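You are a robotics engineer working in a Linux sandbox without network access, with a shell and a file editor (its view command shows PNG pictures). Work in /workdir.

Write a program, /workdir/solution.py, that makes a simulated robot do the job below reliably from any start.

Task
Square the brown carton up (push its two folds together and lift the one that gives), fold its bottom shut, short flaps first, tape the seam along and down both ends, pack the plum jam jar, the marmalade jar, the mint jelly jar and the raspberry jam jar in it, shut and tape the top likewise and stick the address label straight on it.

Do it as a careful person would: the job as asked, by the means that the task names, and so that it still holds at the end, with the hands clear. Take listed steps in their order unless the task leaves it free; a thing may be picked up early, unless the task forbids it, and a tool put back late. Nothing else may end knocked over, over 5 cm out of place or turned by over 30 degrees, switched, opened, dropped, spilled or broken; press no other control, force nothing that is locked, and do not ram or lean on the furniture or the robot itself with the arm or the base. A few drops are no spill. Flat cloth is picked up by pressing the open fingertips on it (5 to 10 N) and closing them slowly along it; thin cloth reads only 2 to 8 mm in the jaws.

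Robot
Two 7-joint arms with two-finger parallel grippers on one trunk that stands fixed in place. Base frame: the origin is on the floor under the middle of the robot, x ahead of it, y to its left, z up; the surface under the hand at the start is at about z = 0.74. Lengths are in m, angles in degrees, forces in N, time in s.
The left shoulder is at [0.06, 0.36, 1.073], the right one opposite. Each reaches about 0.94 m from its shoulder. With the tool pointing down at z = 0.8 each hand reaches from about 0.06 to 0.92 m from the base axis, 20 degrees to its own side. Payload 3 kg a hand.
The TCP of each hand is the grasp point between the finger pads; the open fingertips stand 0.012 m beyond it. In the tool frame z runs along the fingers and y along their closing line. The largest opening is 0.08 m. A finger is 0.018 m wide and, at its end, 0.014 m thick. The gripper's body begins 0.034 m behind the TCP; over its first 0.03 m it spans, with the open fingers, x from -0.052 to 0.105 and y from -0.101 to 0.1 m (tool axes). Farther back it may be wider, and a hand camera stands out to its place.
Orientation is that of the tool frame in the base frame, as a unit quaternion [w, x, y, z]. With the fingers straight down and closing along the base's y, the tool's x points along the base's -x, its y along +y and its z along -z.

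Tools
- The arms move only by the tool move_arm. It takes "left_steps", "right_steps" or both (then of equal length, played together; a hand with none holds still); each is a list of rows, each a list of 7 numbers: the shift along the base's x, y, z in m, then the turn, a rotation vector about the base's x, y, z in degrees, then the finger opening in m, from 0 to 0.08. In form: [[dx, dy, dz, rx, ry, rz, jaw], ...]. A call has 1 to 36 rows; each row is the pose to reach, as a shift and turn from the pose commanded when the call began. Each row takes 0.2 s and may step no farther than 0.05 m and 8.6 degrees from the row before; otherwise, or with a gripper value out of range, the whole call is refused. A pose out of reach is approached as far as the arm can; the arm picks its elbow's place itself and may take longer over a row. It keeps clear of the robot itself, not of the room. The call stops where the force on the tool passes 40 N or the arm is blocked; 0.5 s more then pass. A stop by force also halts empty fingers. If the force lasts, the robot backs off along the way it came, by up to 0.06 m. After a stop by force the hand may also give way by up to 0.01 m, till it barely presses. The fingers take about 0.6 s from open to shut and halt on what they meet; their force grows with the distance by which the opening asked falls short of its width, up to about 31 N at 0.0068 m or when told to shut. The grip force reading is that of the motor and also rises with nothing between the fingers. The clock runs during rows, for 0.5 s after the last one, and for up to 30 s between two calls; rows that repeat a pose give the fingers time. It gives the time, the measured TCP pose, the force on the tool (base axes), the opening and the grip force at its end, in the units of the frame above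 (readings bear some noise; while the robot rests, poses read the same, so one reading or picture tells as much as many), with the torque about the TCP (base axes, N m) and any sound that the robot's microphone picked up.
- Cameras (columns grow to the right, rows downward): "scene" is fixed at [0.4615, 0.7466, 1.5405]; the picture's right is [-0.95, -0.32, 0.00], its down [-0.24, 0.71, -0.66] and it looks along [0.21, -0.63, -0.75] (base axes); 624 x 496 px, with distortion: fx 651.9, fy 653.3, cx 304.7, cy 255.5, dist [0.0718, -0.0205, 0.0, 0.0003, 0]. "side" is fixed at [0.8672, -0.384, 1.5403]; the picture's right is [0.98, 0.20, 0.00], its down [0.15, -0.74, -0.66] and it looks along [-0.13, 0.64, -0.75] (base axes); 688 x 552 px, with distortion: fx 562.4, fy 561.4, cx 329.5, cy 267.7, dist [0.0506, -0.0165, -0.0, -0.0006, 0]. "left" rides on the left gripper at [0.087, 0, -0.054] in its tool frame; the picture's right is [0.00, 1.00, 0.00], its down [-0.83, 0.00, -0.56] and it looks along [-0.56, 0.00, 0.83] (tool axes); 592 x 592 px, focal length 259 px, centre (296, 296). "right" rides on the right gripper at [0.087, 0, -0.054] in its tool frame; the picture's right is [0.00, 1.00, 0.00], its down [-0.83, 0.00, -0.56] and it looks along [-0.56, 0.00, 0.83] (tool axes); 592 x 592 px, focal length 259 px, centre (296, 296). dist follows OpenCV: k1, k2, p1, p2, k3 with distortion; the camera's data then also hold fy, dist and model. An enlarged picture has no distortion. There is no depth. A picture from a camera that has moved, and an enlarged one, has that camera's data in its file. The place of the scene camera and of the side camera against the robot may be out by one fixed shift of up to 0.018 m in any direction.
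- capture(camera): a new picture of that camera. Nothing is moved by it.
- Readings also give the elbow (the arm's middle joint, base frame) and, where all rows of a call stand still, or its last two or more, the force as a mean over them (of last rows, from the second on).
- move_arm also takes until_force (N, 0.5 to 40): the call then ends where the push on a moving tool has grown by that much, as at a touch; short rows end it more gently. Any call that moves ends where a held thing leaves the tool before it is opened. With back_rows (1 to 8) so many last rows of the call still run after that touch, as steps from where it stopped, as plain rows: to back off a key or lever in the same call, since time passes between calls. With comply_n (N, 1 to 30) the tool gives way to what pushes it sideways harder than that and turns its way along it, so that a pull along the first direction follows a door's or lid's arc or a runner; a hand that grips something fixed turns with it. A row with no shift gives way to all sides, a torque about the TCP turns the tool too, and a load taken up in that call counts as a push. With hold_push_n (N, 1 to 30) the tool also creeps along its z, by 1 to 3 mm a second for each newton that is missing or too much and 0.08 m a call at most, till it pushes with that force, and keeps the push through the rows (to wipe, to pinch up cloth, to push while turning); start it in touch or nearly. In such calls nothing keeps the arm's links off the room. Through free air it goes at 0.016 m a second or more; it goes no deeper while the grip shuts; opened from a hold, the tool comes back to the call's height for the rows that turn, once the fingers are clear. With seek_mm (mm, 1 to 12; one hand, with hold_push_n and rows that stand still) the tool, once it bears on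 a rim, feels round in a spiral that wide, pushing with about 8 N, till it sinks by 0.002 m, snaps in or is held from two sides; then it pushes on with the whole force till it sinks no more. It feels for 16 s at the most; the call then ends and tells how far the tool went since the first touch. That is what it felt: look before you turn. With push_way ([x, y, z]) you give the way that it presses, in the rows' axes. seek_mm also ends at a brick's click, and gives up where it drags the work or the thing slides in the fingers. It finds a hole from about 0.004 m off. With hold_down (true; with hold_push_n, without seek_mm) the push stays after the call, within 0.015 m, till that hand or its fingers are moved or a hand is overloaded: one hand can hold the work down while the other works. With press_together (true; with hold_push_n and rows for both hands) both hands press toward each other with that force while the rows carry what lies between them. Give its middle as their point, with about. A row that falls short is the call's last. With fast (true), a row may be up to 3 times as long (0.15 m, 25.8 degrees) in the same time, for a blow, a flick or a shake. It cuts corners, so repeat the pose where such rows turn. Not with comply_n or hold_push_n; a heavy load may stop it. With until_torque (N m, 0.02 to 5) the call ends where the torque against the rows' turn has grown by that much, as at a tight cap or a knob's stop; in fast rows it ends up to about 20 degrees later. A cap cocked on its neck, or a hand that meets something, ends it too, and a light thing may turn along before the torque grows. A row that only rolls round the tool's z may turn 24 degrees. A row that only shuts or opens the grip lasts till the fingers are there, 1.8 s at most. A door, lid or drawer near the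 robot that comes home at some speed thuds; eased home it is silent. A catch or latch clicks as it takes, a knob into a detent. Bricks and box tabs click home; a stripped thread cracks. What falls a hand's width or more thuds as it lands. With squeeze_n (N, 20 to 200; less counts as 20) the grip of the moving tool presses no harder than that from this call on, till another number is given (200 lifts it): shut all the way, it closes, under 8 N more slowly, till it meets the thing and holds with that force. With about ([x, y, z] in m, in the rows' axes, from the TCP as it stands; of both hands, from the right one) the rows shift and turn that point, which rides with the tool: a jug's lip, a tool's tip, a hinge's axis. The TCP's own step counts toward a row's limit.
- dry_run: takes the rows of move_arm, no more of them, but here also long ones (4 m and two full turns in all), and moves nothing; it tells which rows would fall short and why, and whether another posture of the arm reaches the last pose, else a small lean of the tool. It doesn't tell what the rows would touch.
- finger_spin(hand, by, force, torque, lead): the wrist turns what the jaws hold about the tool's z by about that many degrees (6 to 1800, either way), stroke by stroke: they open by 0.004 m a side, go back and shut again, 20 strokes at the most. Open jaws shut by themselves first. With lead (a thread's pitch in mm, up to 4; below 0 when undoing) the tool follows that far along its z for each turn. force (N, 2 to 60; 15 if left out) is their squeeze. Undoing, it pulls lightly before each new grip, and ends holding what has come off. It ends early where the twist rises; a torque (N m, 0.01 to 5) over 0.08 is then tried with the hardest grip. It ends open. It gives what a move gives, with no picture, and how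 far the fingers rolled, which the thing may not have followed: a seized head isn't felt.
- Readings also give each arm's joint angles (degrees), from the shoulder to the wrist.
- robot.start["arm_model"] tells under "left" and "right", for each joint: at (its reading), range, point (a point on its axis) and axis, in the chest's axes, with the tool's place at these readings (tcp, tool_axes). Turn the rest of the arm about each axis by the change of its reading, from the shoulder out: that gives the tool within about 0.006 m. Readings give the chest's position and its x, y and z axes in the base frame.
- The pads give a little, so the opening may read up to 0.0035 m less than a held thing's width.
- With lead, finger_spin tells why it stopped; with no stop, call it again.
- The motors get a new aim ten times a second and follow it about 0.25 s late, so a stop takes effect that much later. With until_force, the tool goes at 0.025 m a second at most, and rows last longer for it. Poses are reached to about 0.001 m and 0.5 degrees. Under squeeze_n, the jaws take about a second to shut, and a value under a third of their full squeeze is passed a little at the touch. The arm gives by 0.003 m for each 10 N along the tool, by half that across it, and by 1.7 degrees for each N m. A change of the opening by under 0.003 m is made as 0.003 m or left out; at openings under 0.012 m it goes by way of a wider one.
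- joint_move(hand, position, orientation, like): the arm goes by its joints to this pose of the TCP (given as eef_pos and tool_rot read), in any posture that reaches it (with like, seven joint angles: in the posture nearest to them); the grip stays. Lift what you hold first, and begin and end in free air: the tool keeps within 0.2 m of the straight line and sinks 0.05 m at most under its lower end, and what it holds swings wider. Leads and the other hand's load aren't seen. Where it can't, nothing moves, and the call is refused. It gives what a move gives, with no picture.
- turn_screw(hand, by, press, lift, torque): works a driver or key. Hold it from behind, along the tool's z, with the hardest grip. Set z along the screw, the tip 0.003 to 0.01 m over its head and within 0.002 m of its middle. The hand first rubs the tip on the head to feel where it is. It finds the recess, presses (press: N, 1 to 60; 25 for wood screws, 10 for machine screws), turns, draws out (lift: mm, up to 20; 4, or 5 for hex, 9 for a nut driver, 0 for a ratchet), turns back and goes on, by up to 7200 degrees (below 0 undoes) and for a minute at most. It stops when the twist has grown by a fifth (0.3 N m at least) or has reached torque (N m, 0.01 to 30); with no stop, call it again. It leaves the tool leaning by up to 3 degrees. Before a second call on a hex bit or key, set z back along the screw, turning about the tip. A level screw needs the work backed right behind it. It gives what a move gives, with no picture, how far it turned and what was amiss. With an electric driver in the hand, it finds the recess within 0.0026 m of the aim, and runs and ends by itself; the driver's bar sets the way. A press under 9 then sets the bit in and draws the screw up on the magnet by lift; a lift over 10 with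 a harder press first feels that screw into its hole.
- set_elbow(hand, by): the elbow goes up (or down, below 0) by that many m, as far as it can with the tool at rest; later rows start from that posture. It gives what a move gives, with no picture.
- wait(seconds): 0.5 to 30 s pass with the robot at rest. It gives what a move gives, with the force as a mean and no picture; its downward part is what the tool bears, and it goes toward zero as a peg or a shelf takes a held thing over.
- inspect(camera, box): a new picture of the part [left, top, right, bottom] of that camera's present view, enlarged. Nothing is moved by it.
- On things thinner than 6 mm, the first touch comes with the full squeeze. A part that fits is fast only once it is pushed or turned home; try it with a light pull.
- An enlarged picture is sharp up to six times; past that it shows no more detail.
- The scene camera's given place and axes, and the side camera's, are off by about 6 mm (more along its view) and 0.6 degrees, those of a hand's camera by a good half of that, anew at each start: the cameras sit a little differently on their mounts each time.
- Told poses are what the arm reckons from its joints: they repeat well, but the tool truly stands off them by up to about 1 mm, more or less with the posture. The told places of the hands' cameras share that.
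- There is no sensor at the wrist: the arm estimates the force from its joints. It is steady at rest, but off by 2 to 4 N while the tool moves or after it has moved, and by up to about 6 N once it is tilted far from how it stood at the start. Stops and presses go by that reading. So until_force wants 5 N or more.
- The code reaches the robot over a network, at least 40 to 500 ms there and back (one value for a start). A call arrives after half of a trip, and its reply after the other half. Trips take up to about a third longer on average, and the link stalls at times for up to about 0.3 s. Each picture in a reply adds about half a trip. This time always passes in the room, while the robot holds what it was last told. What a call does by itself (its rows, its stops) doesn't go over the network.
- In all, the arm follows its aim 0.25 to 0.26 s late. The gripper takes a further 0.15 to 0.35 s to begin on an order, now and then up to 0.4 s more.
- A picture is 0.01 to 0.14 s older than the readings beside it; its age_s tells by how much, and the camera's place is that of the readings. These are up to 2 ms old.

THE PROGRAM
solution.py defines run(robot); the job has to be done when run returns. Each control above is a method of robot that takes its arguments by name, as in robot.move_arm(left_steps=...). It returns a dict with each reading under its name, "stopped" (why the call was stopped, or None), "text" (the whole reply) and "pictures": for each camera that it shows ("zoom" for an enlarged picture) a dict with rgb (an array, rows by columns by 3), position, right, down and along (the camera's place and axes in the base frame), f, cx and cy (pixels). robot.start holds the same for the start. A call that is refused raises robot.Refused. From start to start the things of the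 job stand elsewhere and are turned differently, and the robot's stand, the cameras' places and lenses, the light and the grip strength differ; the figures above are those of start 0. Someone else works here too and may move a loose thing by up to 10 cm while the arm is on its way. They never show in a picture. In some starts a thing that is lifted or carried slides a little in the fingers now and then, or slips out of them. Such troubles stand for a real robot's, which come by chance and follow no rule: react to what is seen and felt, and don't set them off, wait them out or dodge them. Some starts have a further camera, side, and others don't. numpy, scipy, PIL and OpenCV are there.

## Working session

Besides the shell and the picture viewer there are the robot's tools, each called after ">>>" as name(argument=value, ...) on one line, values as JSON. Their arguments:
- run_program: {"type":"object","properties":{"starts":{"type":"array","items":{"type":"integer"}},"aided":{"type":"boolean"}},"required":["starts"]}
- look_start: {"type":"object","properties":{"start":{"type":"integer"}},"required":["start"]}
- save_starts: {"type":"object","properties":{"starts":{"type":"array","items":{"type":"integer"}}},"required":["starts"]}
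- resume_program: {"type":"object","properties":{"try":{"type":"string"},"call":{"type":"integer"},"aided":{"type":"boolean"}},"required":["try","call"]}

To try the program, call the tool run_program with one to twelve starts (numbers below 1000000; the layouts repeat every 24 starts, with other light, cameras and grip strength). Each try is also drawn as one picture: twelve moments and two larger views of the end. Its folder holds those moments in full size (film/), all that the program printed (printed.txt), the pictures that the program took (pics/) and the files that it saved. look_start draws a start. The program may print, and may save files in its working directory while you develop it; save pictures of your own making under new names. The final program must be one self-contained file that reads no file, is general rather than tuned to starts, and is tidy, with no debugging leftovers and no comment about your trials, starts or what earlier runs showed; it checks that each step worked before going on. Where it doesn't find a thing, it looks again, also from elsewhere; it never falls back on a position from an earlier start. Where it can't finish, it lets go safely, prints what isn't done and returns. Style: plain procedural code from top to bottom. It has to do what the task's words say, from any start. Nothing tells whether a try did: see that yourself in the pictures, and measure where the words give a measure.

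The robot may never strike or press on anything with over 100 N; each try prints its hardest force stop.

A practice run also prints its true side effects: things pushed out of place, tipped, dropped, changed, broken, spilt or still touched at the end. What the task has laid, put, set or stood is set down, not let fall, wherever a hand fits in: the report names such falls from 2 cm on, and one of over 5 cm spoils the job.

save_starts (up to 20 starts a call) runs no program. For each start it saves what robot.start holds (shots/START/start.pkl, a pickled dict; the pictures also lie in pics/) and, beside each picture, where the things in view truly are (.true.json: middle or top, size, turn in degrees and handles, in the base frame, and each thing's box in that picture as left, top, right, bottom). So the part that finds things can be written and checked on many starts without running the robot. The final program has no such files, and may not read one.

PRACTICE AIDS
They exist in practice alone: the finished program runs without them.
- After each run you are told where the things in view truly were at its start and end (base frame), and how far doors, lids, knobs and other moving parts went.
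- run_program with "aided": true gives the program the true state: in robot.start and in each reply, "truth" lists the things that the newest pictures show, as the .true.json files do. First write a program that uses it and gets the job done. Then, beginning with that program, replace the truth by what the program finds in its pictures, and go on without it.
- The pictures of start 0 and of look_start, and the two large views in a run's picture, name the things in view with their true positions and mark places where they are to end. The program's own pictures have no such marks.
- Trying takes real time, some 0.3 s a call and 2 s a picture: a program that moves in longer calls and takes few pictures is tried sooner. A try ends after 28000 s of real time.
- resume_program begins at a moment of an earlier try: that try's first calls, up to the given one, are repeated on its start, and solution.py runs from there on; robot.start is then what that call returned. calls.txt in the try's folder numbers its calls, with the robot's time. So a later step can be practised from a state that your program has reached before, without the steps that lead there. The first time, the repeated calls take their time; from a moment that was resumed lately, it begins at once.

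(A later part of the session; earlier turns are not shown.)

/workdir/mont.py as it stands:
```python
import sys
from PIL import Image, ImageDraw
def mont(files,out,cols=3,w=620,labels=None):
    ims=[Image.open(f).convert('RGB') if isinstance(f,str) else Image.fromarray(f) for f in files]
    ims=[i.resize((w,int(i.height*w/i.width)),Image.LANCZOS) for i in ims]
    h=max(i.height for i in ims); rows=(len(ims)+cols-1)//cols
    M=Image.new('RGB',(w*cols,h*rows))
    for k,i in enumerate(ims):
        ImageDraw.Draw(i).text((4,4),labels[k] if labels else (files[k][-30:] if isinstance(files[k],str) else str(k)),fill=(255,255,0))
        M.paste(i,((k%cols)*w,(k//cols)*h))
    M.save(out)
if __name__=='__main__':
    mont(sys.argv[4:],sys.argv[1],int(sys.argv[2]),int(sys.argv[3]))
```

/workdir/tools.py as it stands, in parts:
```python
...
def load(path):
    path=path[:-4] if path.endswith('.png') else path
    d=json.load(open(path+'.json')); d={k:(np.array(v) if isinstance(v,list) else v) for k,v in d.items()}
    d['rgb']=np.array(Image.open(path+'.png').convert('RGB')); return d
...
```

```bash
cd /workdir; cat src/base.py
```

```text
import numpy as np, json, cv2
from PIL import Image
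from scipy.spatial.transform import Rotation as Rot
np.set_printoptions(precision=4,suppress=True,linewidth=160)
A=lambda *a: np.array(a,float)
class G: pass
g=G()
DOWN=np.diag([-1.,1.,-1.])
def rv(x,y,z): return Rot.from_rotvec([x,y,z],degrees=True).as_matrix()
def Rx(a): return rv(a,0,0)
def Ry(a): return rv(0,a,0)
def Rz(a): return rv(0,0,a)
def unit(v): v=np.asarray(v,float); return v/np.linalg.norm(v)
def frame(z,x=None,y=None):
    z=unit(z)
    if x is not None:
        x=unit(np.asarray(x,float)-z*np.dot(x,z)); y=np.cross(z,x)
    else:
        y=unit(np.asarray(y,float)-z*np.dot(y,z)); x=np.cross(y,z)
    return np.c_[x,y,z]
def q2R(q): return Rot.from_quat([q[1],q[2],q[3],q[0]]).as_matrix()
def R2q(R):
    q=Rot.from_matrix(R).as_quat(); return [float(q[3]),float(q[0]),float(q[1]),float(q[2])]
def pos(h): return np.array(g.r[h+'_eef_pos'])
def rot(h): return q2R(g.r[h+'_tool_rot'])
def force(h): return np.array(g.r[h+'_force'])
def init(robot):
    g.robot=robot; g.r=robot.start
    if 'left_eef_pos' not in g.r: g.r=robot.wait(seconds=0.5)
    g.cmd={h:[pos(h),rot(h),min(0.08,max(0,g.r[h+'_width']))] for h in('left','right')}
def take(r):
    if 'left_eef_pos' in r: g.r=r
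    return r
def sync(h): g.cmd[h][0]=pos(h); g.cmd[h][1]=rot(h)
def line(a,b,n):
    w=Rot.from_matrix(b[1]@a[1].T).as_rotvec()
    return [(a[0]+(b[0]-a[0])*k/n,Rot.from_rotvec(w*k/n).as_matrix()@a[1],b[2]) for k in range(1,n+1)]
def nrows(a,b,v,w):
    return max(1,int(np.ceil(max(np.linalg.norm(b[0]-a[0])/v,np.degrees(Rot.from_matrix(b[1]@a[1].T).magnitude())/w)-1e-9)))
def play(paths,**kw):
    n=len(next(iter(paths.values())))
    for i in range(0,n,36):
        args={}
        for h,p in paths.items():
            c=g.cmd[h]
            args[h+'_steps']=[[*map(float,P-c[0]),*map(float,Rot.from_matrix(R@c[1].T).as_rotvec(degrees=True)),float(np.clip(j,0,0.08))] for P,R,j in p[i:i+36]]
        r=take(g.robot.move_arm(**args,**kw))
        for h,p in paths.items(): g.cmd[h]=list(p[min(i+36,n)-1])
        if 'out of reach' in r['text']:
            print('  REACH',[l for l in r['text'].split('\n') if 'out of reach' in l])
            for h in paths:
                if h+' hand out of reach' in r['text']: sync(h)
        if r['stopped']:
            print('  STOP',r['stopped'][:110])
            for h in g.cmd: sync(h)
            return r
    return r
def fill(h,t,prev=None):
    c=prev or g.cmd[h]
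    t=tuple(t)+(None,)*(3-len(t))
    return [c[k] if t[k] is None else (np.asarray(t[k],float) if k<2 else t[k]) for k in range(3)]
def go(left=None,right=None,v=0.045,w=8,hold=0,**kw):
    T={h:(t if isinstance(t,list) else [t]) for h,t in(('left',left),('right',right)) if t is not None}
    paths={h:[] for h in T}; cur={h:g.cmd[h] for h in T}
    for k in range(max(len(t) for t in T.values())):
        nx={h:fill(h,T[h][min(k,len(T[h])-1)],cur[h]) for h in T}
        n=max(nrows(cur[h],nx[h],v,w) for h in T)
        for h in T: paths[h]+=line(cur[h],nx[h],n)
        cur=nx
    for h in T: paths[h]+=[paths[h][-1]]*hold
    return play(paths,**kw)
def mv(h,p=None,R=None,j=None,**kw): return go(**{h:(p,R,j)},**kw)
def jm(h,p,R,like=None):
    kw={} if like is None else {'like':[float(x) for x in like]}
    r=take(g.robot.joint_move(hand=h,position=[float(x) for x in p],orientation=R2q(R),**kw)); sync(h); return r
def st(tag=''):
    r=g.r
    for h in('left','right'):
        print(tag,h[0],f"t={r['time_s']}",pos(h),'err',((pos(h)-g.cmd[h][0])*1000).round(1),round(np.degrees(Rot.from_matrix(rot(h)@g.cmd[h][1].T).magnitude()),1),'F',r[h+'_force'],'T',r[h+'_torque'],'w',r[h+'_width'],r[h+'_finger_force'],'q',r[h+'_joint angles'])
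    for l in r['text'].split('\n'):
        if not l.startswith(('time_s','left_','right_','chest','left joints','right joints')): print('   #',l)
def cap(c):
    r=g.robot.capture(camera=c); g.truth={t['name']:t for t in r.get('truth') or []}; return r['pictures'][c]
def project(pic,P):
    d=np.asarray(P,float)-pic['position']
    x,y,z=d@pic['right'],d@pic['down'],d@pic['along']
    x,y=x/z,y/z
    if 'dist' in pic:
        k1,k2,p1,p2,k3=pic['dist']; r2=x*x+y*y; s=1+k1*r2+k2*r2*r2+k3*r2**3
        x,y=x*s+2*p1*x*y+p2*(r2+2*x*x),y*s+p1*(r2+2*y*y)+2*p2*x*y
    return np.stack([pic['f']*x+pic['cx'],pic.get('fy',pic['f'])*y+pic['cy']],-1)
def zoom(c,P,half):
    pic=g.pics[c] if c in('scene','side') and c in getattr(g,'pics',{}) else cap(c)
    if c in('scene','side'):
        g.pics=getattr(g,'pics',{}); g.pics[c]=pic
    u=project(pic,P); h=half*pic['f']/np.dot(np.asarray(P)-pic['position'],pic['along'])
    H,W=pic['rgb'].shape[:2]
    b=[int(max(0,u[0]-h)),int(max(0,u[1]-h*H/W)),int(min(W,u[0]+h)),int(min(H,u[1]+h*H/W))]
    try: r=g.robot.inspect(camera=c,box=b)
    except Exception as e: print('zoom',e); return None
    g.truth={t['name']:t for t in r.get('truth') or []}
    return r['pictures']['zoom']
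def view_pose(target,cam,up=(0,0,1)):
    al=unit(np.asarray(target)-np.asarray(cam)); rt=unit(np.cross(al,up)); dn=np.cross(al,rt)
    R=np.c_[rt,dn,al]@np.array([[0,1,0],[-0.827,0,-0.562],[-0.562,0,0.827]])
    R=Rot.from_matrix(R).as_matrix()
    return np.asarray(cam)-R@A(0.087,0,-0.054),R
def tr(*keys):
    for n,t in g.truth.items():
        if any(k in n for k in keys):
            print('   T',n,{k:v for k,v in t.items() if k not in('name','box','moves','shut_open')})
def brief(tag=''):
    r=g.r; s=f"{tag} t={r['time_s']}"
    for h in('left','right'):
        s+=f" |{h[0]} {pos(h).round(3)} e{((pos(h)-g.cmd[h][0])*1000).round(0)} F{r[h+'_force']} w{r[h+'_width']:.3f}"
    print(s)
    for l in r['text'].split('\n'):
        if not l.startswith(('time_s','left_','right_','chest','left joints','right joints','stop','left hand out','right hand out')): print('   #',l)
def ctr(all_=None):
    T=g.truth; s=''
    if 'brown carton' in T: t=T['brown carton']; s+=f"C{t['centre']} y{t['yaw']} t{t['tilt']} "
    for n,t in sorted(T.items()):
        if 'now' in t: s+=''.join(w[0] for w in n.split()[2:])+f"={t['now']:.0f} "
    print('     ',s)
def see(P=(0.7,0.05,0.82),half=0.26,cam='side'):
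    zoom(cam,A(*P),half); ctr()
def T_(n): return g.truth.get('brown carton '+n)
def look(*cams):
    T={}
    for c in cams or ('side',): cap(c); T.update(g.truth)
    g.truth=T
def standing():
    """centre, yaw of the standing carton from the truth of the front wall"""
    t=g.truth['brown carton']; i=g.truth.get('brown carton inside')
    y=np.radians(t['yaw']); f=A(*t['centre'])
    n=A(-np.sin(y),np.cos(y),0)
    if i is not None and np.dot(A(*i['top'])-f,n)<0: n=-n
    c=f+0.0715*n; yaw=(t['yaw']+90)%180-90
    return c,yaw
def boxframe(end='bottom'):
    """origin at the middle of the long hinges' plane, x along the seam (away from robot)"""
    look('side','scene'); c,yaw=standing()
    return A(c[0],c[1],c[2]+0.048),Rz(yaw)
def short_flap(o,Q,s,top=112):
    R=Q@Rz(-90)@DOWN
    def tip(phi,dz=-0.0025):
        a=np.radians(phi)
        if phi<=90: u,z=0.072*np.sin(a)-0.0015*np.cos(a),0.072*np.cos(a)+0.003*np.sin(a)
        else: u,z=0.058*np.sin(a)+0.014,0.058*np.cos(a)+0.003
        return o+Q@A(s*(0.1-u),-0.015,z-0.004+dz+0.012),R,0.0
    go(left=tip(0,0.04)); go(left=tip(0),v=0.01,hold=1)
    go(left=[tip(f) for f in np.linspace(0,top,23)[1:]],hold=1); g.robot.wait(seconds=6); brief()
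    go(left=[tip(f) for f in np.linspace(top,60,8)[1:]]+[tip(60,0.08)])
def long_pose(o,Q,s,phi,tilt=38,r=0.05,gap=0.0):
    R=Q@Rx(-s*tilt)@Rz(-s*90)@DOWN; a=np.radians(phi)
    w=A(0,-s*np.sin(a),np.cos(a)); n=A(0,s*np.cos(a),np.sin(a))
    c=A(0,s*0.07,0)+(0.003+gap)*n
    if phi>-tilt: tip=o+Q@(c+r*w)
    else: tip=o+Q@(c+0.072*w)+R[:,2]*(0.072-r)
    tip=tip+Q@n*max(0,np.dot(R[:,0],-Q@n))*0.018
    return tip-R@A(-0.009,0,0.012),R,0.06
def splay_pose(o,Q,s,phi,r=0.055,tilt=20,up=0):
    R=Q@Rx(-s*tilt)@Rz(-s*90)@DOWN; a=np.radians(phi)
    tip=o+Q@A(0,s*(0.0685+r*np.sin(a)),r*np.cos(a)+up)
    return tip-R@A(0.009,0,0.012),R,0.06
def splay(o,Q,top=90,t=6):
    def both(L,**k): return dict(left=[splay_pose(o,Q,1,a,**k) for a in L],right=[splay_pose(o,Q,-1,a,**k) for a in L])
    go(**both([-17],up=0.08)); go(**both([-17]))
    go(**both(np.linspace(-17,top,17)[1:])); g.robot.wait(seconds=t)
    go(**both(np.linspace(top,30,8)[1:])); go(left=(pos('left')+A(0,0.02,0.1),),right=(pos('right')+A(0,-0.02,0.1),))
PARK={'left':A(0.5,0.35,1.1),'right':A(0.55,-0.3,1.1)}
def close_flaps():
    go(right=(PARK['right'],))
    for s in(1,-1):
        o,Q=boxframe(); ctr(); short_flap(o,Q,s)
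    o,Q=boxframe(); ctr()
    R=Q@Rx(-10)@Rz(-90)@DOWN
    mv('left',o+Q@A(0,0.03,0.08),R,j=0.08,hold=2); mv('left',o+Q@A(0,0.03,0.007),v=0.015,hold=2)
    p=long_pose(o,Q,-1,-55,gap=0.012); go(right=[(p[0]+A(0,-0.03,0.06),p[1],p[2]),p])
    go(right=[long_pose(o,Q,-1,f) for f in range(-50,61,5)],hold=1); brief()
    mv('left',pos('left')+A(0,0.03,0.1)); go(right=[long_pose(o,Q,-1,f) for f in range(65,91,5)]+[long_pose(o,Q,-1,90,gap=-0.006)],hold=1); brief()
    p=long_pose(o,Q,1,-55,gap=0.012); go(left=[(p[0]+A(0,0.03,0.09),p[1],p[2]),p])
    go(left=[long_pose(o,Q,1,f) for f in range(-50,91,5)]+[long_pose(o,Q,1,90,gap=-0.004)],hold=1); g.robot.wait(seconds=8); brief(); look(); ctr()
    go(left=[long_pose(o,Q,1,f) for f in range(85,39,-5)]+[(o+A(-0.05,0.25,0.2),)],right=[long_pose(o,Q,-1,f) for f in range(85,39,-5)]+[(o+A(-0.05,-0.25,0.2),)])
ROLLER=A(-0.1865,-0.034,0)
def low(R,n=(0,0,1)):
    """offset from the TCP to the fingertip edge that leads against a surface with outward normal n"""
    return R@A(-0.009*np.sign(np.round(np.dot(R[:,0],n),3)),0,0.012)
def gun_pose(o,Q,x,z,gam):
    R=Q@Ry(gam)@frame(A(0,1,0),x=A(0,0,1))
    return o+Q@A(x,0,z)-R@ROLLER,R,0.0
def pick_gun(c,yaw):
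    Gq=Rz(yaw); p=A(c[0],c[1],0.769)+Gq@A(-0.045,-0.0165,0)
    go(right=[(p+A(0,0,0.15),Gq@DOWN,0.06),(p,)]); mv('right',j=0,hold=3); mv('right',p+A(0,0,0.25)); return p,Gq@DOWN
def tape_truth():
    for n,t in g.truth.items():
        if 'tape' in n and 'gun' not in n: print('  T',n,{k:v for k,v in t.items() if k not in('name','box')})
def put_gun(p,R):
    go(right=[(A(0.55,-0.22,1.15),),(p+A(0,0,0.2),R),(p+A(0,0,0.02),)]); mv('right',p,v=0.01,hold=1); brief('put')
    mv('right',j=0.06,hold=3); mv('right',p+A(0,0,0.2))
def squeeze_pose(c,Q,s,beta,gap,lean=45,gx=-0.035,gz=0.016,tilt=78):
    B=Q@Ry(beta); R=B@Ry(lean-90)@Rx(-s*tilt)@Rz(s*90)@DOWN
    return c+B@A(gx,s*(0.073+gap),gz)-R@A(0.009,0,0.012),R,0.04
def tip_over(c,Q,end):
    both=lambda L: dict(left=[squeeze_pose(c_,Q_,1,b,gp) for c_,Q_,b,gp in L],right=[squeeze_pose(c_,Q_,-1,b,gp) for c_,Q_,b,gp in L])
    for h,s_,like in(('left',1,[5,30,0,112,90,80,0]),('right',-1,[10,30,5,120,115,65,-5])): jm(h,*squeeze_pose(c+A(0,0,0.13),Q,s_,30,0.05)[:2],like)
    brief(); print(g.r['left_joint angles'],g.r['right_joint angles'])
    go(**both([(c,Q,0,0.02)])); brief();print(g.r['left_joint angles'],g.r['right_joint angles'])
    go(**both([(c,Q,0,-0.005)]),v=0.01,hold=2); brief(); see()
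    L=[]
    for b in np.linspace(0,90,19):
        u=b/90; a=np.radians(b); m=c*(1-u)+end*u
        L.append((A(m[0],m[1],0.74+0.103*np.sin(a)+0.119*np.cos(a)+0.004),Q,b,-0.005))
    go(**both(L[:10])); brief(); see()
    go(**both(L[10:]+[(L[-1][0]-A(0,0,0.005),Q,90,-0.005)]),hold=1); brief(); see();print(g.r['left_joint angles'],g.r['right_joint angles'])
    go(**both([(L[-1][0],Q,90,0.02),(L[-1][0]+A(-0.03,0,0.15),Q,40,0.04)])); see()
def qs(): print('   q',g.r['left_joint angles'],g.r['right_joint angles'])
def stand_up(c,Q,end):
    """c: centre of the walls, carton on its far short end, mouth toward the robot"""
    def P(c,b,r=0.0,j=0.0):
        B=Q@Ry(b); return c+B@A(-0.107-r,-0.0715,0.0),B@frame(A(1,0,0),x=A(0,0,1)),j
    p=P(c+A(0,0,0.2),0,0.07); jm('right',p[0],p[1],[68,36,-11,131,-112,79,-10]); qs()
    go(right=[P(c+A(0,0,0.03),0,0.07,0.03),P(c,0,0.04,0.03),P(c,0,0,0.03)]); brief(); qs(); see()
    go(right=P(c,0),hold=3); brief()
    L=[]
    for b in np.linspace(0,90,19):
        u=b/90; a=np.radians(b); m=c*(1-u)+end*u
        L.append(P(A(m[0],m[1],0.74+0.103*np.cos(a)+0.0495*np.sin(a)),b))
    go(right=L[:10]); brief(); see()
    go(right=L[10:],hold=1); brief(); qs(); see()
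    mv('right',j=0.03,hold=2); mv('right',pos('right')+A(0,0,0.1)); see()
def splay_short(o,Q,top=95,t=6):
    def P(s,phi,up=0):
        lean=35 if s<0 else 20*np.clip(phi,0,60)/60
        if s<0 and phi<lean: phi=lean-np.degrees(np.arcsin(min(1,0.072*np.sin(np.radians(lean-phi))/0.055)))
        a=np.radians(phi)
        R=Q@Ry(-lean)@Rz(180 if s>0 else 0)@DOWN
        tip=o+Q@A(s*(0.0985+0.055*np.sin(a)),0,0.055*np.cos(a)-0.004+up)
        return tip-R@A(0.009,0,0.012),R,0.05
    both=lambda L,**k: dict(left=[P(-1,a,**k) for a in L],right=[P(1,a,**k) for a in L])
    p=P(1,-9,0.1); jm('right',p[0],p[1],[20,25,10,100,0,50,-140]); p=P(-1,-9,0.1); go(left=[(p[0]+A(-0.05,0.1,0),p[1]),p]); qs()
    go(**both([-9])); brief()
    go(**both(np.linspace(-9,top,17)[1:])); brief(); qs(); g.robot.wait(seconds=t); see()
    go(**both(np.linspace(top,35,8)[1:])); go(left=(pos('left')+A(0,0.0,0.1),),right=(pos('right')+A(0,0,0.1),))
def pack(o,Q,jar,sx,sy,tilt=12):
    R0=Q@Rz(sy*90)@DOWN; top=A(jar[0],jar[1],0.805)
    go(left=[(top+A(0,0,0.18),R0,0.068),(top,)]); mv('left',j=0,hold=2); mv('left',top+A(0,0,0.18)); brief('held')
    T=Q@Ry(-sx*tilt)@Q.T; R=T@R0
    edge=A(o[0],o[1],0.7475)+Q@A(sx*(0.046-0.026),sy*0.031,0)
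    p=edge+T@Q@A(sx*0.026,0,0.065)
    go(left=[(p+A(0,0,0.17),R),(p+A(0,0,0.02),)]); mv('left',p,v=0.01,hold=1); brief('down'); see(half=0.2)
    mv('left',p+Q@A(sx*0.005,0,0),j=0.07,hold=2); mv('left',p+A(0,0,0.17))
def push_short(h,o,Q,s,top=102):
    def P(phi,out=0,up=0):
        lam=np.interp(phi,[-70,-30,60,102],[18 if s>0 else 0,12 if s>0 else 0,12,14]); a=np.radians(phi)
        R=Q@Ry(-s*lam)@Rz(180 if s>0 else 0)@DOWN
        w=A(-s*np.sin(a),0,np.cos(a)); n=A(s*np.cos(a),0,np.sin(a)); c=A(s*(0.1+out),0,up-0.004)+0.003*n
        tip=o+Q@(c+0.057*w) if phi>lam else o+Q@(c+0.072*w)+R[:,2]*0.015
        return tip-R@A(-0.009,0,0.012),R,0.04
    p=P(-60,0.012,0.1); jm(h,p[0],p[1],[20,25,10,100,0,50,-140] if s>0 else [-30,0,0,140,0,50,-30])
    go(**{h:[P(-60,0.012)]}); brief(); qs()
    go(**{h:[P(f) for f in np.linspace(-60,0,12)]}); brief(); see(half=0.2)
    go(**{h:[P(f) for f in np.linspace(0,top,20)[1:]]}); brief(); g.robot.wait(seconds=8); see(half=0.2)
    go(**{h:[P(f) for f in np.linspace(top,50,8)[1:]]+[P(50,0,0.1)]})
def close_long(o,Q):
    R=Q@Rx(-10)@Rz(-90)@DOWN
    mv('left',o+Q@A(0,0.03,0.1),R,j=0.08,hold=2); mv('left',o+Q@A(0,0.03,0.007),v=0.015,hold=2); brief(); see(half=0.2)
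    p=long_pose(o,Q,-1,-55,gap=0.012); jm('right',p[0]+A(0,-0.03,0.12),p[1],[20,10,5,120,30,50,-50]); go(right=p)
    go(right=[long_pose(o,Q,-1,f) for f in range(-50,61,5)],hold=1); brief()
    mv('left',pos('left')+A(0,0.03,0.1)); go(right=[long_pose(o,Q,-1,f) for f in range(65,91,5)]+[long_pose(o,Q,-1,90,gap=-0.006)],hold=1); brief()
    p=long_pose(o,Q,1,-55,gap=0.012); go(left=[(p[0]+A(0,0.03,0.09),p[1],p[2]),p])
    go(left=[long_pose(o,Q,1,f) for f in range(-50,91,5)]+[long_pose(o,Q,1,90,gap=-0.004)],hold=1); g.robot.wait(seconds=8); brief(); look(); ctr()
    go(left=[long_pose(o,Q,1,f) for f in range(85,39,-5)]+[(o+A(-0.05,0.25,0.2),)],right=[long_pose(o,Q,-1,f) for f in range(85,39,-5)]+[(o+A(-0.05,-0.25,0.2),)])
def tape(o,Q,gunc,gunyaw):
    R=Q@Ry(-35)@DOWN
    def hold(z,j): return o+Q@A(-0.055,0,z)-low(R),R,j
    jm('left',hold(0.13,0)[0]+A(0,0.03,0),R,[20,10,-40,130,60,30,-80]); qs()
    go(left=hold(0.09,0.05)); go(left=[hold(0.045,0.05),hold(0.02,0.035),hold(-0.005,0.03)],v=0.012,hold=2); brief('straddle')
    Gq=Rz(gunyaw); p=A(gunc[0],gunc[1],0.769)+Gq@A(-0.045,-0.0165,0)
    jm('right',p+A(0,0,0.2),Gq@DOWN,[5,30,0,100,0,50,0]); go(right=(p,None,0.06)); mv('right',j=0,hold=3); mv('right',p+A(0,0,0.03),v=0.01); mv('right',p+A(0,0,0.25)); brief('gun')
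    P=lambda x,z,gam=0: gun_pose(o,Q,x,z,gam)
    go(right=[(A(0.6,-0.22,1.15),P(0,0)[1]),P(0.135,0.08)]); qs()
    go(right=P(0.135,-0.06),v=0.03)
    go(right=P(0.107,-0.06),v=0.01,hold=3); brief('wall')
    go(right=P(0.107,-0.005),v=0.01); brief('up')
    go(right=[P(0.1+0.007*np.cos(a),0.0085*np.sin(a)) for a in np.radians([0,30,60,90])]+[P(0.07,0.0085),P(0.0,0.0085)],v=0.012); brief('mid')
    mv('left',pos('left')+A(-0.01,0,0.06))
    q=long_pose(o,Q,1,90,r=0.03,gap=0.04); go(left=[(pos('left')+A(0,0.12,0),),q]); go(left=long_pose(o,Q,1,90,r=0.03,gap=-0.005),v=0.01,hold=1); brief('side'); qs()
    go(right=P(-0.1,0.0085,-55),v=0.015,w=6)
    go(right=[P(-0.1-0.007*np.sin(a),0.0085*np.cos(a),-55) for a in np.radians([30,60,90])]+[P(-0.107,-0.072,-55)],v=0.01); brief('down')
    for gam in(-43,-39,-35):
        r=go(right=P(-0.107,-0.072,gam),w=3,hold=1); brief(gam)
        if 'snap' in r['text']: break
    go(right=[P(-0.15,-0.072,gam),P(-0.16,0.05,-30)],v=0.02); brief('away')
    go(left=[(pos('left')+A(0,0,0.03),),(pos('left')+A(0,0.15,0.2),)])
    put_gun(p,Gq@DOWN)
```

```bash
cd /workdir; cat src/label_e.py; cat src/e1.py; cat tools.py; cat kin.py; cat last.sh mk.sh; ls runs; diff <(sed -n '/^def run/,$p' runs/046_start17/solution.py) /dev/null
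```

```text
def run(robot):
    init(robot)
    L=A(0.808,0.37,0.815); Z=Rz(0)
    def P(x,z,al=50,j=None):
        R=Z@Ry(al)@frame(A(1,0,0),x=A(0,1,0)); return L+Z@A(x,0,z)-R@A(0,0,0.012),R,j
    p=P(-0.08,0.1); jm('left',p[0],p[1],[0,35,0,110,0,-10,-90])
    go(left=[P(-0.06,0.03,j=0.04),P(-0.035,0.001)],v=0.02,hold=1)
    go(left=P(-0.035,0.001,j=0.03),hold=1); go(left=P(-0.030,0.013,j=0.018),v=0.005,hold=1); zoom('left',L-A(0.03,0,0),0.06)
    go(left=P(-0.029,0.015,j=0.0),hold=3); brief('shut'); zoom('left',L-A(0.03,0,0),0.06); tr('address')
    go(left=[P(-0.04,0.04),P(-0.08,0.17)],v=0.015); tr('address')
    Q=Rz(-10); o=A(0.643,0.040,0.839); L=o+Q@A(0,0.034,0); Z=Q
    def lay(a): return P(0.05-0.0667*np.cos(np.radians(a))-0.018*np.cos(np.radians(50)),0.0667*np.sin(np.radians(a))+0.018*np.sin(np.radians(50)))
    p=lay(58); go(left=[(p[0]+A(0,0,0.06),p[1])]); qs(); zoom('left',L+A(0.02,0,0.05),0.09); tr('address')
    go(left=lay(58),v=0.01,hold=1); zoom('left',L+A(0.02,0,0.02),0.08); tr('address')
    go(left=[lay(a) for a in range(54,25,-4)],hold=1); brief(); zoom('left',L+A(0.0,0,0.02),0.08); tr('address')
    go(left=[lay(a) for a in range(22,-3,-4)],hold=1); brief(); qs(); zoom('left',L+A(0.0,0,0.0),0.08); zoom('side',L,0.1); tr('address')
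    go(left=(None,None,0.02),hold=3); brief(); zoom('left',L+A(0.0,0,0.0),0.08); tr('address')
    go(left=P(-0.05,0.018),v=0.005,hold=1); brief(); zoom('left',L+A(0.0,0,0.0),0.08); tr('address')
    go(left=P(-0.09,0.03),v=0.005,hold=1); brief(); zoom('left',L+A(0.0,0,0.0),0.08); zoom('side',L,0.1); tr('address')
import pickle
def run(robot):
    init(robot); D=[]; T={}
    def snap(h,tag):
        p=cap(h); T.update(g.truth); D.append((tag,h,{k:v for k,v in p.items()},dict(g.truth),pos(h),rot(h)))
    S={'left':A(0.58,0.27,1.10),'right':A(0.58,-0.22,1.10)}
    go(left=(S['left'],DOWN,0.08),right=(S['right'],DOWN,0.08),hold=1); qs()
    snap('left','survey'); snap('right','survey')
    c=T['brown carton']; y=np.radians(c['yaw']); F=A(*c['centre'])+0.07*A(np.cos(y),np.sin(y),0)
    for h,o,s in(('left','right',1),('right','left',-1)):
        for psi,z in((70,1.0),(-50,1.12),(-150,1.0)) if s>0 else ((100,1.0),(0,1.12),(-120,1.0)):
            go(**{h:(A(F[0]-0.02,F[1],z),Rz(psi)@DOWN),o:(A(0.5,-s*0.35,1.1),DOWN)},w=8.5,hold=1); snap(h,'calib')
        go(**{h:(A(0.5,s*0.35,1.1),DOWN)},w=8.5); qs()
    gc=A(*T['red tape gun']['centre']); L=A(*T['address label']['centre']); Gq=Rz(T['red tape gun']['yaw'])
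    J=np.mean([t['centre'] for n,t in T.items() if 'jar' in n],0)
    p=gc+Gq@A(-0.045,-0.0165,0.15)
    go(left=(A(J[0],J[1],0.97),DOWN),right=(p,Gq@Ry(-10)@DOWN),hold=1); snap('left','jars'); snap('right','gun')
    go(left=(A(L[0]-0.03,L[1],0.93),Ry(-10)@DOWN),hold=1); snap('left','label')
    go(left=(A(0.58,0.15,0.78),DOWN,0.0)) if False else None
    print('gun',gc,T['red tape gun']['yaw'])
    pickle.dump((D,T),open('data.pkl','wb'))
import json,numpy as np,cv2,glob,sys
from PIL import Image
exec(open('/workdir/src/base.py').read())
def load(path):
    path=path[:-4] if path.endswith('.png') else path
    d=json.load(open(path+'.json')); d={k:(np.array(v) if isinstance(v,list) else v) for k,v in d.items()}
    d['rgb']=np.array(Image.open(path+'.png').convert('RGB')); return d
def rect(pic,o,ex,ey,w,h,res=0.0004,grid=0.01):
    nx,ny=int(w/res),int(h/res)
    u,v=np.meshgrid((np.arange(nx)-nx/2)*res,-(np.arange(ny)-ny/2)*res)
    P=np.asarray(o)+u[...,None]*np.asarray(ex)+v[...,None]*np.asarray(ey)
    uv=project(pic,P).astype(np.float32)-0.5
    im=cv2.remap(pic['rgb'],uv[...,0],uv[...,1],cv2.INTER_CUBIC)
    if grid:
        ov=im.copy()
        for k in range(-60,61):
            x=int(round(nx/2+k*grid/res)); y=int(round(ny/2-k*grid/res))
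            c=(255,255,0) if k%5==0 else (255,255,255)
            cv2.line(ov,(x,0),(x,ny),c,1); cv2.line(ov,(0,y),(nx,y),c,1)
            if k%5==0:
                cv2.putText(im,f'{k*grid*1000:.0f}',(x+2,12),0,0.45,(0,0,255),1); cv2.putText(im,f'{k*grid*1000:.0f}',(2,y-2),0,0.45,(0,0,255),1)
        im=cv2.addWeighted(im,0.75,ov,0.25,0)
    return im
import pickle,numpy as np
from tools import *
M=pickle.load(open('/workdir/shots/17/start.pkl','rb'))['arm_model']
CH=A(0,0,1.073)
def _rm(a,t):
    K=np.array([[0,-a[2],a[1]],[a[2],0,-a[0]],[-a[1],a[0],0]]); return np.eye(3)+np.sin(t)*K+(1-np.cos(t))*K@K
MM={h:dict(at=np.array(M[h]['at']),rng=np.array(M[h]['range']),pt=np.array(M[h]['point'])+CH,ax=np.array([unit(a) for a in M[h]['axis']]),tcp=np.array(M[h]['tcp'])+CH,R=Rot.from_matrix(np.array(M[h]['tool_axes']).T).as_matrix()) for h in M}
def fk(h,q):
    m=MM[h]; R=np.eye(3); t=np.zeros(3); P=[];X=[]
    for i in range(7):
        p=R@m['pt'][i]+t; a=R@m['ax'][i]; P.append(p); X.append(a)
        Q=_rm(a,np.radians(q[i]-m['at'][i])); R=Q@R; t=Q@(t-p)+p
    return R@m['tcp']+t,R@m['R'],np.array(P),np.array(X)
def ik(h,p,R,q,iters=60,centre=0.0):
    m=MM[h]; q=np.array(q,float); mid=m['rng'].mean(1); half=(m['rng'][:,1]-m['rng'][:,0])/2
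    for it in range(iters):
        pp,RR,P,X=fk(h,q)
        e=np.r_[p-pp,0.3*Rot.from_matrix(R@RR.T).as_rotvec()]
        if np.linalg.norm(e)<1e-4 and (centre==0 or it>iters//2): break
        J=np.vstack([np.cross(X,pp-P).T,0.3*X.T])
        Ji=J.T@np.linalg.inv(J@J.T+1e-4*np.eye(6))
        d=np.degrees(Ji@e)
        if centre and it<iters//2:
            u=(q-mid)/half; d+=(np.eye(7)-Ji@J)@(-centre*u**5*10)
        s=np.abs(d).max(); d*=min(1,12/s) if s>0 else 1
        q=np.clip(q+d,m['rng'][:,0],m['rng'][:,1])
    pp,RR,P,X=fk(h,q)
    return q,np.linalg.norm(np.r_[p-pp,0.3*Rot.from_matrix(R@RR.T).as_rotvec()])
def margin(h,q): r=MM[h]['rng']; return np.minimum(q-r[:,0],r[:,1]-q).min()
def sols(h,p,R,n=30,seed=0):
    rg=np.random.default_rng(seed); r=MM[h]['rng']; out=[]
    for k in range(n):
        q=rg.uniform(r[:,0],r[:,1])*0.8; q[3]=rg.uniform(50,150)
        q,e=ik(h,p,R,q,80,1.0)
        if e<1e-3 and not any(np.abs(q-o).max()<20 for o in out): out.append(q)
    out.sort(key=lambda q:-margin(h,q))
    return out
def show(h,p,R,n=30,k=6):
    for q in sols(h,p,R,n)[:k]:
        P=fk(h,q)[2]; print('  ',q.round(0),'m',margin(h,q).round(0),'elbow',P[3].round(2),'wrist',P[4].round(2))
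#!/bin/bash
# montage of the newest run's zoom pictures: last.sh [cols] [width] [pattern] [tail n]
cd /workdir; R=$(ls -d runs/* | sort -V | tail -1); python3 mont.py v/a.png ${1:-4} ${2:-400} $(ls $R/pics/*${3:-zoom}.png | tail -${4:-99}); echo $R
#!/bin/bash
cd /workdir; cat "$@" > solution.py; python3 -m py_compile solution.py && echo built
003_start17
004_start17
005_start17
006_start17
007_start17
008_start17
009_start17
010_start17
011_start17
012_start17
013_start17
014_start17
015_start17
016_start17
017_start17
018_start17
019_start17
020_start17
021_start17
022_start17
023_start17
024_start17
025_start17
026_start17
027_start17
028_start17
029_start17
030_start17
031_start17
032_start17
033_start17
034_start17
035_start17
036_start17
037_start17
038_start17
039_start17
040_start17
041_start17
042_start17
043_start17
044_start17
045_start17
046_start17
047_start17
048_start17
049_start17
050_start10
050_start3
050_start5
050_start9
1,23d0
< def run(robot):
<     init(robot); g.cmd['right'][2]=0
<     Q=Rz(-10); o=A(0.640,0.040,0.838)+Q@A(0.003,0,0)
<     P=lambda x,z,gam=0: gun_pose(o,Q,x,z,gam)
<     def step(L,**k):
<         r=go(right=[P(*a) for a in L],**k); e=Rot.from_matrix(Q.T@rot('right')@g.cmd['right'][1].T@Q).as_rotvec(degrees=True)
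<         print(np.round(L[-1],4),((pos('right')-g.cmd['right'][0])*1000).round(1),round(e[1],1),g.r['right_force'],g.r['right_width'],heard(r)); return r
<     step([(0.13,-0.042)]); step([(0.107,-0.042)],v=0.008,hold=1); step([(0.107,0.0)],v=0.008)
<     step([(0.107,0.0125),(0.098,0.0125),(0.088,0.0075)],v=0.005); step([(0.0,0.0075)],v=0.01)
<     mv('left',pos('left')+A(-0.01,0,0.06))
<     q=long_pose(o,Q,1,90,r=0.03,gap=0.04); go(left=[(pos('left')+A(0,0.12,0),),q]); go(left=long_pose(o,Q,1,90,r=0.03,gap=-0.007),v=0.01,hold=1); brief('side')
<     step([(-0.098,0.0075,0)],v=0.01)
<     step([(-0.108,0.009,-15),(-0.118,0.007,-55)],v=0.01,w=6)
<     step([(-0.116,-0.003,-55),(-0.107,-0.006,-55)],v=0.005)
<     step([(-0.107,-0.035,-55)],v=0.008); step([(-0.107,-0.055,-55)],v=0.008)
<     for gam in range(-46,-29,3):
<         if 'snap' in step([(-0.107,-0.055,gam)],hold=1)['text']: break
<     zoom('scene',o+A(-0.1,0.02,-0.02),0.09)
<     step([(-0.135,-0.055,gam)],v=0.01);zoom('scene',o+A(-0.1,0.02,-0.02),0.09);step([(-0.15,-0.04,gam),(-0.16,0.05,-30)],v=0.02)
<     go(left=[(pos('left')+A(0,0,0.03),),(pos('left')+A(0,0.15,0.2),)])
<     Gq=Rz(10); put_gun(A(0.696,-0.312,0.769),Gq@DOWN)
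<     go(left=(A(0.45,0.15,1.1),Q@DOWN,0.08)); go(left=(o+Q@A(-0.17,0,0.07),Q@Ry(-15)@DOWN)); zoom('left',o+Q@A(-0.1,0,-0.04),0.1)
<     go(left=[(o+Q@A(-0.17,0,0.2),Q@DOWN),(o+Q@A(0.0,0,0.2),Q@Rz(-90)@DOWN),(o+Q@A(0.13,0,0.15),Q@Rz(-179)@DOWN)]); zoom('left',o+Q@A(0.08,0,-0.02),0.12)
```

```bash
cd /workdir; for r in 008 011 012 013 017 021 025; do echo "=== $r"; awk '/^def run/,0' runs/${r}_start17/solution.py; done
```

```text
=== 008
def run(robot):
    init(robot)
    go(left=(A(0.74,0.17,0.79),Ry(-10)@DOWN,0.07),right=(A(0.74,-0.07,0.79),Ry(-10)@DOWN,0.07))
    go(left=(A(0.74,0.17,0.762),),right=(A(0.74,-0.07,0.763),),v=0.005); brief()
    d=A(-0.12,-0.07,0)
    go(left=(g.cmd['left'][0]+d,),right=(g.cmd['right'][0]+d,),v=0.015); brief()
    go(left=(g.cmd['left'][0]+A(0,0,0.06),),right=(g.cmd['right'][0]+A(0,0,0.06),)); see((0.62,0,0.8))
    c=A(*g.truth['brown carton']['centre']); x=c[0]; yl=c[1]+0.1; yh=c[1]-0.1
    RL=Rx(-20)@Rz(-90)@DOWN; RR=Rz(90)@DOWN
    go(left=[(A(x,yl+0.015,0.82),RL,0.04),(A(x,yl+0.015,0.775),)],right=[(A(x,yh-0.16,0.82),RR,0.04),(A(x,yh-0.16,0.775),)])
    go(left=(A(x,yl+0.015,0.7555),),right=(A(x,yh-0.16,0.754),),v=0.005); brief()
    mv('right',A(x,yh-0.13,0.754),v=0.003,until_force=8); brief(); see((0.62,0,0.8))
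    p0=pos('right'); H=A(x,p0[1]+0.14,0.754)
    for a in (5,10,20,30,40,50,60,70,80):
        a=np.radians(a)
        mv('right',H+0.139*A(0,-np.cos(a),np.sin(a)),v=0.005,hold=2); brief(); see((0.62,0,0.8))
=== 011
def run(robot):
    init(robot)
    x=0.621; yl=0.151; yh=yl-0.2
    for bl,br in ((0,0),(-10,-10),(8,8),(8,-10),(-10,8)):
        RL=Rx(-bl)@Rz(-90)@DOWN; RR=Rx(br)@Rz(90)@DOWN
        zl=0.7405+tipdrop(RL); zr=0.7405+tipdrop(RR)
        go(left=[(A(x,yl+0.02,0.80),RL,0.04),(A(x,yl+0.02,0.77),)],right=[(A(x,yh-0.16,0.80),RR,0.04),(A(x,yh-0.16,0.77),)])
        go(left=(A(x,yl+0.02,zl),),right=(A(x,yh-0.16,zr),),v=0.005)
        for d in (0.008,0.016):
            go(left=(A(x,yl+0.009-d,zl),),right=(A(x,yh-0.149+d,zr),),v=0.003,hold=3); print(bl,br,d,tw())
        for dz in (0.004,0.012):
            mv('right',A(x,yh-0.149+d,zr+dz),v=0.002,hold=3); print(bl,br,'up',dz,tw())
        if g.truth['brown carton']['tilt']<1: break
        mv('right',A(x,yh-0.149+d,zr),v=0.003)
        go(left=(A(x,yl+0.02,zl),),right=(A(x,yh-0.16,zr),),v=0.005)
        go(left=(A(x,yl+0.02,0.79),),right=(A(x,yh-0.16,0.79),))
=== 012
def run(robot):
    init(robot)
    x=0.621; yl=0.151; yh=yl-0.2; z=0.7525
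    RL=Rz(-90)@DOWN; RR=Rz(90)@DOWN
    g.cmd['left']=[A(x,yl+0.009-0.016,z),RL,0.04]; g.cmd['right']=[A(x,yh-0.149+0.016,z+0.012),RR,0.04]
    def P(a,d):
        a=np.radians(a); return A(x,yh-0.009-0.14*np.cos(a)+d,z-0.005+0.14*np.sin(a))
    def L(d,b=0):
        R=Rx(-b)@RL
        return (A(x,yl-d,0.7405)-R@A(-0.009,0,0.012)+A(0,0,0.018*np.sin(np.radians(b))),R)
    for a,d in ((12,0.010),(20,0.005),(30,0.003),(40,0.003),(50,0.003),(40,0.003),(30,0.003),(20,0.003),(50,0.003)):
        go(left=L(d),right=(P(a,d),),v=0.004,hold=2); print(a,tw())
    see((0.62,0,0.8))
=== 013
def run(robot):
    init(robot)
    x=0.621; yl=0.151; yh=yl-0.2; z=0.7525
    RL=Rz(-90)@DOWN; RR=Rz(90)@DOWN
    def P(a,d):
        b=max(0,a-75); R=Rx(b)@RR
        a=np.radians(a); c=A(x,yh-0.14*np.cos(a)+d,0.743+0.14*np.sin(a))
        return (c-R@A(-0.011,0,0.005),R)
    def L(d,b=0):
        R=Rx(-b)@RL
        return (A(x,yl-d,0.7405)-R@A(-0.009,0,0.012)+A(0,0,0.018*np.sin(np.radians(b))),R)
    g.cmd['left']=[*L(0.003),0.04]; g.cmd['right']=[A(x,yh-0.009-0.14*np.cos(np.radians(50))+0.003,z-0.005+0.14*np.sin(np.radians(50))),RR,0.04]
    for a,d,b in ((55,0.003,10),(65,0.002,20),(75,0.0,27),(85,-0.004,27),(95,-0.016,27),(105,-0.029,27),(115,-0.043,27)):
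        go(left=L(d,b),right=P(a,0.003),v=0.005,w=3,hold=2); print(a,tw())
        if a in(75,95,115): see((0.62,0,0.8),cam='scene')
    for a,d,b in ((105,-0.035,27),(95,-0.025,27),(85,-0.015,27),(75,-0.01,27),(65,-0.01,27)):
        go(left=L(d,b),right=P(a,0.003),v=0.005,w=3,hold=2); print(a,tw())
    see((0.62,0,0.8))
=== 017
def run(robot):
    init(robot)
    x=0.621; yh=-0.049; zh=0.743
    see((0.6,0,0.8))
    go(left=[(pos('left')+A(0,0.04,0.2),),(A(0.5,0.4,1.05),)],right=[(A(x,-0.2,0.9),Rz(90)@DOWN),(A(0.48,-0.2,0.98),)]); see((0.6,0,0.8))
    def W(th,r=0.065,xx=0.527):
        t=np.radians(th); w=A(0,-np.cos(t),np.sin(t)); n=A(0,np.sin(t),np.cos(t))
        return A(xx,yh,zh)+r*w-0.0015*n,frame(A(1,0,0),x=w)
    p,R=W(29)
    jm('right',p+A(-0.08,0,0.17),R,[72,48,-25,138,-127,77,79]); see((0.6,0,0.8))
    go(right=(p-A(0.07,0,0),R,0.022)); see((0.6,0,0.8)); cap('right')
    go(right=(p,),v=0.02); brief(); see((0.6,0,0.8)); cap('right')
    mv('right',j=0,hold=3); brief()
    if g.r['right_width']<0.001: return
    go(right=[W(a) for a in list(range(30,131,5))+[132]],hold=5); brief(); see((0.6,0,0.8))
    go(right=[W(a) for a in range(130,89,-5)],hold=1); brief(); see((0.6,0,0.8))
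    p0,R0=W(90); piv=A(0.739,0.051,0.74)
    def T(f,s):
        Q=Rz(-90*s)@Ry(f)
        return piv+(A(0.67,0.103,0.74)-piv)*s+Q@(p0-piv)+A(0,0,0.001),Q@R0
    for a,b in((0,30),(30,60),(60,80),(80,90)):
        go(right=[T(f,np.clip((f-10)/70,0,1)) for f in np.arange(a+2,b+1,2)]); brief(); see((0.65,0,0.85))
    mv('right',j=0.04,hold=3); see((0.65,0,0.85))
    mv('right',pos('right')+A(0,0,0.1)); see((0.65,0,0.85))
=== 021
def run(robot):
    init(robot); g.cmd['right'][2]=0
    x=0.621; yh=-0.049; zh=0.743
    def W(th,r=0.065,xx=0.527):
        t=np.radians(th); w=A(0,-np.cos(t),np.sin(t)); n=A(0,np.sin(t),np.cos(t))
        return A(xx,yh,zh)+r*w-0.0015*n,frame(A(1,0,0),x=w)
    go(right=W(134)); robot.wait(seconds=15)
    go(right=[W(a) for a in range(130,89,-5)],hold=1)
    p0,R0=W(90); piv=A(0.739,0.051,0.74)
    def T(f,s):
        Q=Rz(-90*s)@Ry(f)
        return piv+(A(0.67,0.103,0.74)-piv)*s+Q@(p0-piv)+A(0,0,0.001),Q@R0
    go(right=[T(f,np.clip((f-10)/70,0,1)) for f in np.arange(3,91,3)],hold=1)
    mv('right',j=0.03,hold=3); mv('right',pos('right')+A(0,0,0.06)); look(); ctr()
    c,yaw=standing(); print(c,yaw)
    o=A(c[0],c[1],c[2]+0.048); Q=Rz(yaw)
    def hand(s,phi,r=0.055,tilt=20,up=0):
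        R=Q@Rx(-s*tilt)@Rz(-s*90)@DOWN; a=np.radians(phi)
        tip=o+Q@A(0,s*(0.0685+r*np.sin(a)),r*np.cos(a)+up)
        return tip-R@A(0.009,0,0.012),R,0.06
    def both(*a,**k): return dict(left=hand(1,*a,**k),right=hand(-1,*a,**k))
    go(**both(-20,up=0.07)); go(**both(-20)); brief(); see((0.67,0.03,0.92))
    cur=-20
    for top in (45,90,120):
        go(left=[hand(1,a) for a in range(cur,top+1,5)],right=[hand(-1,a) for a in range(cur,top+1,5)]); robot.wait(seconds=10); brief(top); see((0.67,0.03,0.92))
        go(left=[hand(1,a) for a in range(top,-21,-10)],right=[hand(-1,a) for a in range(top,-21,-10)],hold=2); look(); ctr()
    go(left=(A(0.55,0.3,1.1),),right=(A(0.55,-0.25,1.1),)); see((0.67,0.03,0.92))
=== 025
def run(robot):
    init(robot); g.cmd['right'][2]=0
    p0,R0=pos('right'),rot('right'); piv=A(0.739,0.051,0.74); C=A(0.65,0.04,0.74); psi=-11
    end=C+Rz(psi-90)@A(-0.0715,0,0)
    def T(f,s):
        Q=Rz((psi-90-12)*s)@Ry(f)
        return piv+(end-piv)*s+Q@(p0-piv)+A(0,0,0.001),Q@R0
    go(right=[T(f,np.clip((f-10)/70,0,1)) for f in np.arange(3,91,3)],hold=1)
    Q=Rz(psi-90)@Ry(90); go(right=(end+Q@(p0-piv)+A(0,0,0.001),Q@R0),w=3,v=0.01)
    mv('right',j=0.03,hold=3); mv('right',pos('right')+A(0,0,0.06)); o,Q=boxframe(); ctr(); print(o)
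    splay(o,Q); close_flaps(); o,Q=boxframe(); ctr(); print(o)
    R=Q@Ry(-35)@DOWN
    def hold(z,j): return o+Q@A(-0.055,0,z)-low(R),R,j
    go(left=hold(0.09,0.05)); go(left=[hold(0.045,0.05),hold(0.02,0.035),hold(-0.005,0.03)],v=0.012,hold=2); brief()
    pick_gun((0.744,-0.286),10)
    p,R,j=gun_pose(o,Q,0.135,0.06,0)
    go(right=[(A(0.6,-0.22,1.15),R),(p,)]); st()
    def S(tag):
        brief(tag); zoom('side',o+A(0.04,0,0),0.17); ctr(); tape_truth()
    go(right=gun_pose(o,Q,0.135,-0.06,0)); S('near'); cap('right')
    go(right=gun_pose(o,Q,0.111,-0.06,0),v=0.008,hold=2); S('touch'); cap('right')
    go(right=gun_pose(o,Q,0.111,-0.03,0),v=0.008,hold=1); S('up1')
    arc=[gun_pose(o,Q,0.1+0.011*np.cos(a),0.0+0.011*np.sin(a),0) for a in np.radians([0,30,60,90])]
    go(right=arc,v=0.008,hold=1); S('corner')
    go(right=gun_pose(o,Q,0.05,0.011,0),v=0.008,hold=1); S('top1')
    go(right=gun_pose(o,Q,0.0,0.011,0),v=0.008,hold=1); S('top2'); cap('right')
```

```bash
cd /workdir; ls start0/pics shots/3 shots/3/pics; python3 - <<'E'
import json
d=json.load(open('/workdir/shots/3/pics/000_scene.true.json'))
for t in (d if isinstance(d,list) else d.get('things',d)): print(t)
E
python3 mont.py v/a.png 2 700 start0/pics/000_scene.png start0/pics/000_side.png start0/pics/000_left.png start0/pics/000_right.png
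```

```text
shots/3:
pics
start.pkl

shots/3/pics:
000_left.json
000_left.png
000_left.true.json
000_right.json
000_right.png
000_right.true.json
000_scene.json
000_scene.png
000_scene.true.json
000_side.json
000_side.png
000_side.true.json

start0/pics:
000_left.json
000_left.png
000_right.json
000_right.png
000_scene.json
000_scene.png
000_side.json
000_side.png
{'name': 'brown carton', 'centre': [0.682, 0.103, 0.742], 'size': [0.2, 0.096, 0.004], 'yaw': -74.0, 'tilt': 0, 'foot_top_z': [0.74, 0.743]}
{'name': 'plum jam jar', 'centre': [0.618, 0.312, 0.773], 'size': [0.052, 0.052, 0.067], 'yaw': -108.0, 'tilt': 0, 'foot_top_z': [0.74, 0.807], 'box': [158, 243, 191, 284]}
{'name': 'brown carton inside', 'top': [0.642, 0.092, 0.813], 'size': [0.188, 0.128], 'yaw': -74.0}
{'name': 'marmalade jar', 'centre': [0.609, 0.399, 0.773], 'size': [0.052, 0.052, 0.067], 'yaw': -85.0, 'tilt': 0, 'foot_top_z': [0.74, 0.807], 'box': [132, 221, 164, 260]}
{'name': 'mint jelly jar', 'centre': [0.709, 0.314, 0.773], 'size': [0.052, 0.052, 0.067], 'yaw': -79.0, 'tilt': 0, 'foot_top_z': [0.74, 0.807], 'box': [198, 222, 227, 260]}
{'name': 'raspberry jam jar', 'centre': [0.691, 0.453, 0.773], 'size': [0.052, 0.052, 0.067], 'yaw': -53.0, 'tilt': 0, 'foot_top_z': [0.74, 0.807], 'box': [155, 189, 184, 226]}
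{'name': 'address label', 'centre': [0.822, 0.39, 0.815], 'size': [0.06, 0.1, 0.0], 'yaw': -77.0, 'tilt': 0, 'foot_top_z': [0.814, 0.816], 'box': [208, 166, 260, 202]}
{'name': 'brown carton left bottom flap', 'centre': [0.597, 0.11, 0.748], 'handles': [[0.577, 0.082, 0.749]], 'moves': 'turns', 'axis': [0.27, -0.96, 0.03], 'pivot': [0.632, 0.12, 0.748], 'now': 0.0, 'shut_open': [90.0, 0.0], 'box': [185, 314, 267, 378]}
{'name': 'brown carton front bottom flap', 'centre': [0.602, 0.08, 0.742], 'handles': [[0.567, 0.104, 0.742]], 'moves': 'turns', 'axis': [-0.27, 0.96, 0.0], 'pivot': [0.636, 0.09, 0.742], 'now': 0.0, 'shut_open': [90.0, 0.0], 'box': [183, 341, 270, 401]}
{'name': 'pressing block', 'centre': [0.28, 0.64, 0.758], 'size': [0.05, 0.048, 0.036], 'yaw': 0.0, 'tilt': 0, 'foot_top_z': [0.74, 0.776]}
{'name': 'brown carton back bottom flap', 'centre': [0.64, -0.054, 0.751], 'handles': [[0.622, -0.093, 0.751]], 'moves': 'turns', 'axis': [0.27, -0.96, 0.0], 'pivot': [0.674, -0.045, 0.751], 'now': 0.0, 'shut_open': [90.0, 0.0], 'box': [244, 351, 363, 446]}
{'name': 'brown carton right bottom flap', 'centre': [0.652, -0.082, 0.744], 'handles': [[0.619, -0.068, 0.743]], 'moves': 'turns', 'axis': [-0.27, 0.96, -0.03], 'pivot': [0.686, -0.073, 0.744], 'now': -0.0, 'shut_open': [90.0, 0.0]}
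{'name': 'pressing block', 'centre': [0.195, 0.65, 0.758], 'size': [0.05, 0.048, 0.036], 'yaw': 0.0, 'tilt': 0, 'foot_top_z': [0.74, 0.776]}
{'name': 'brown carton left wall', 'centre': [0.674, 0.132, 0.748], 'moves': 'turns', 'axis': [-0.96, -0.27, 0.0], 'pivot': [0.693, 0.065, 0.749], 'now': 2.0, 'shut_open': [90.0, 0.0], 'box': [209, 282, 297, 349]}
```

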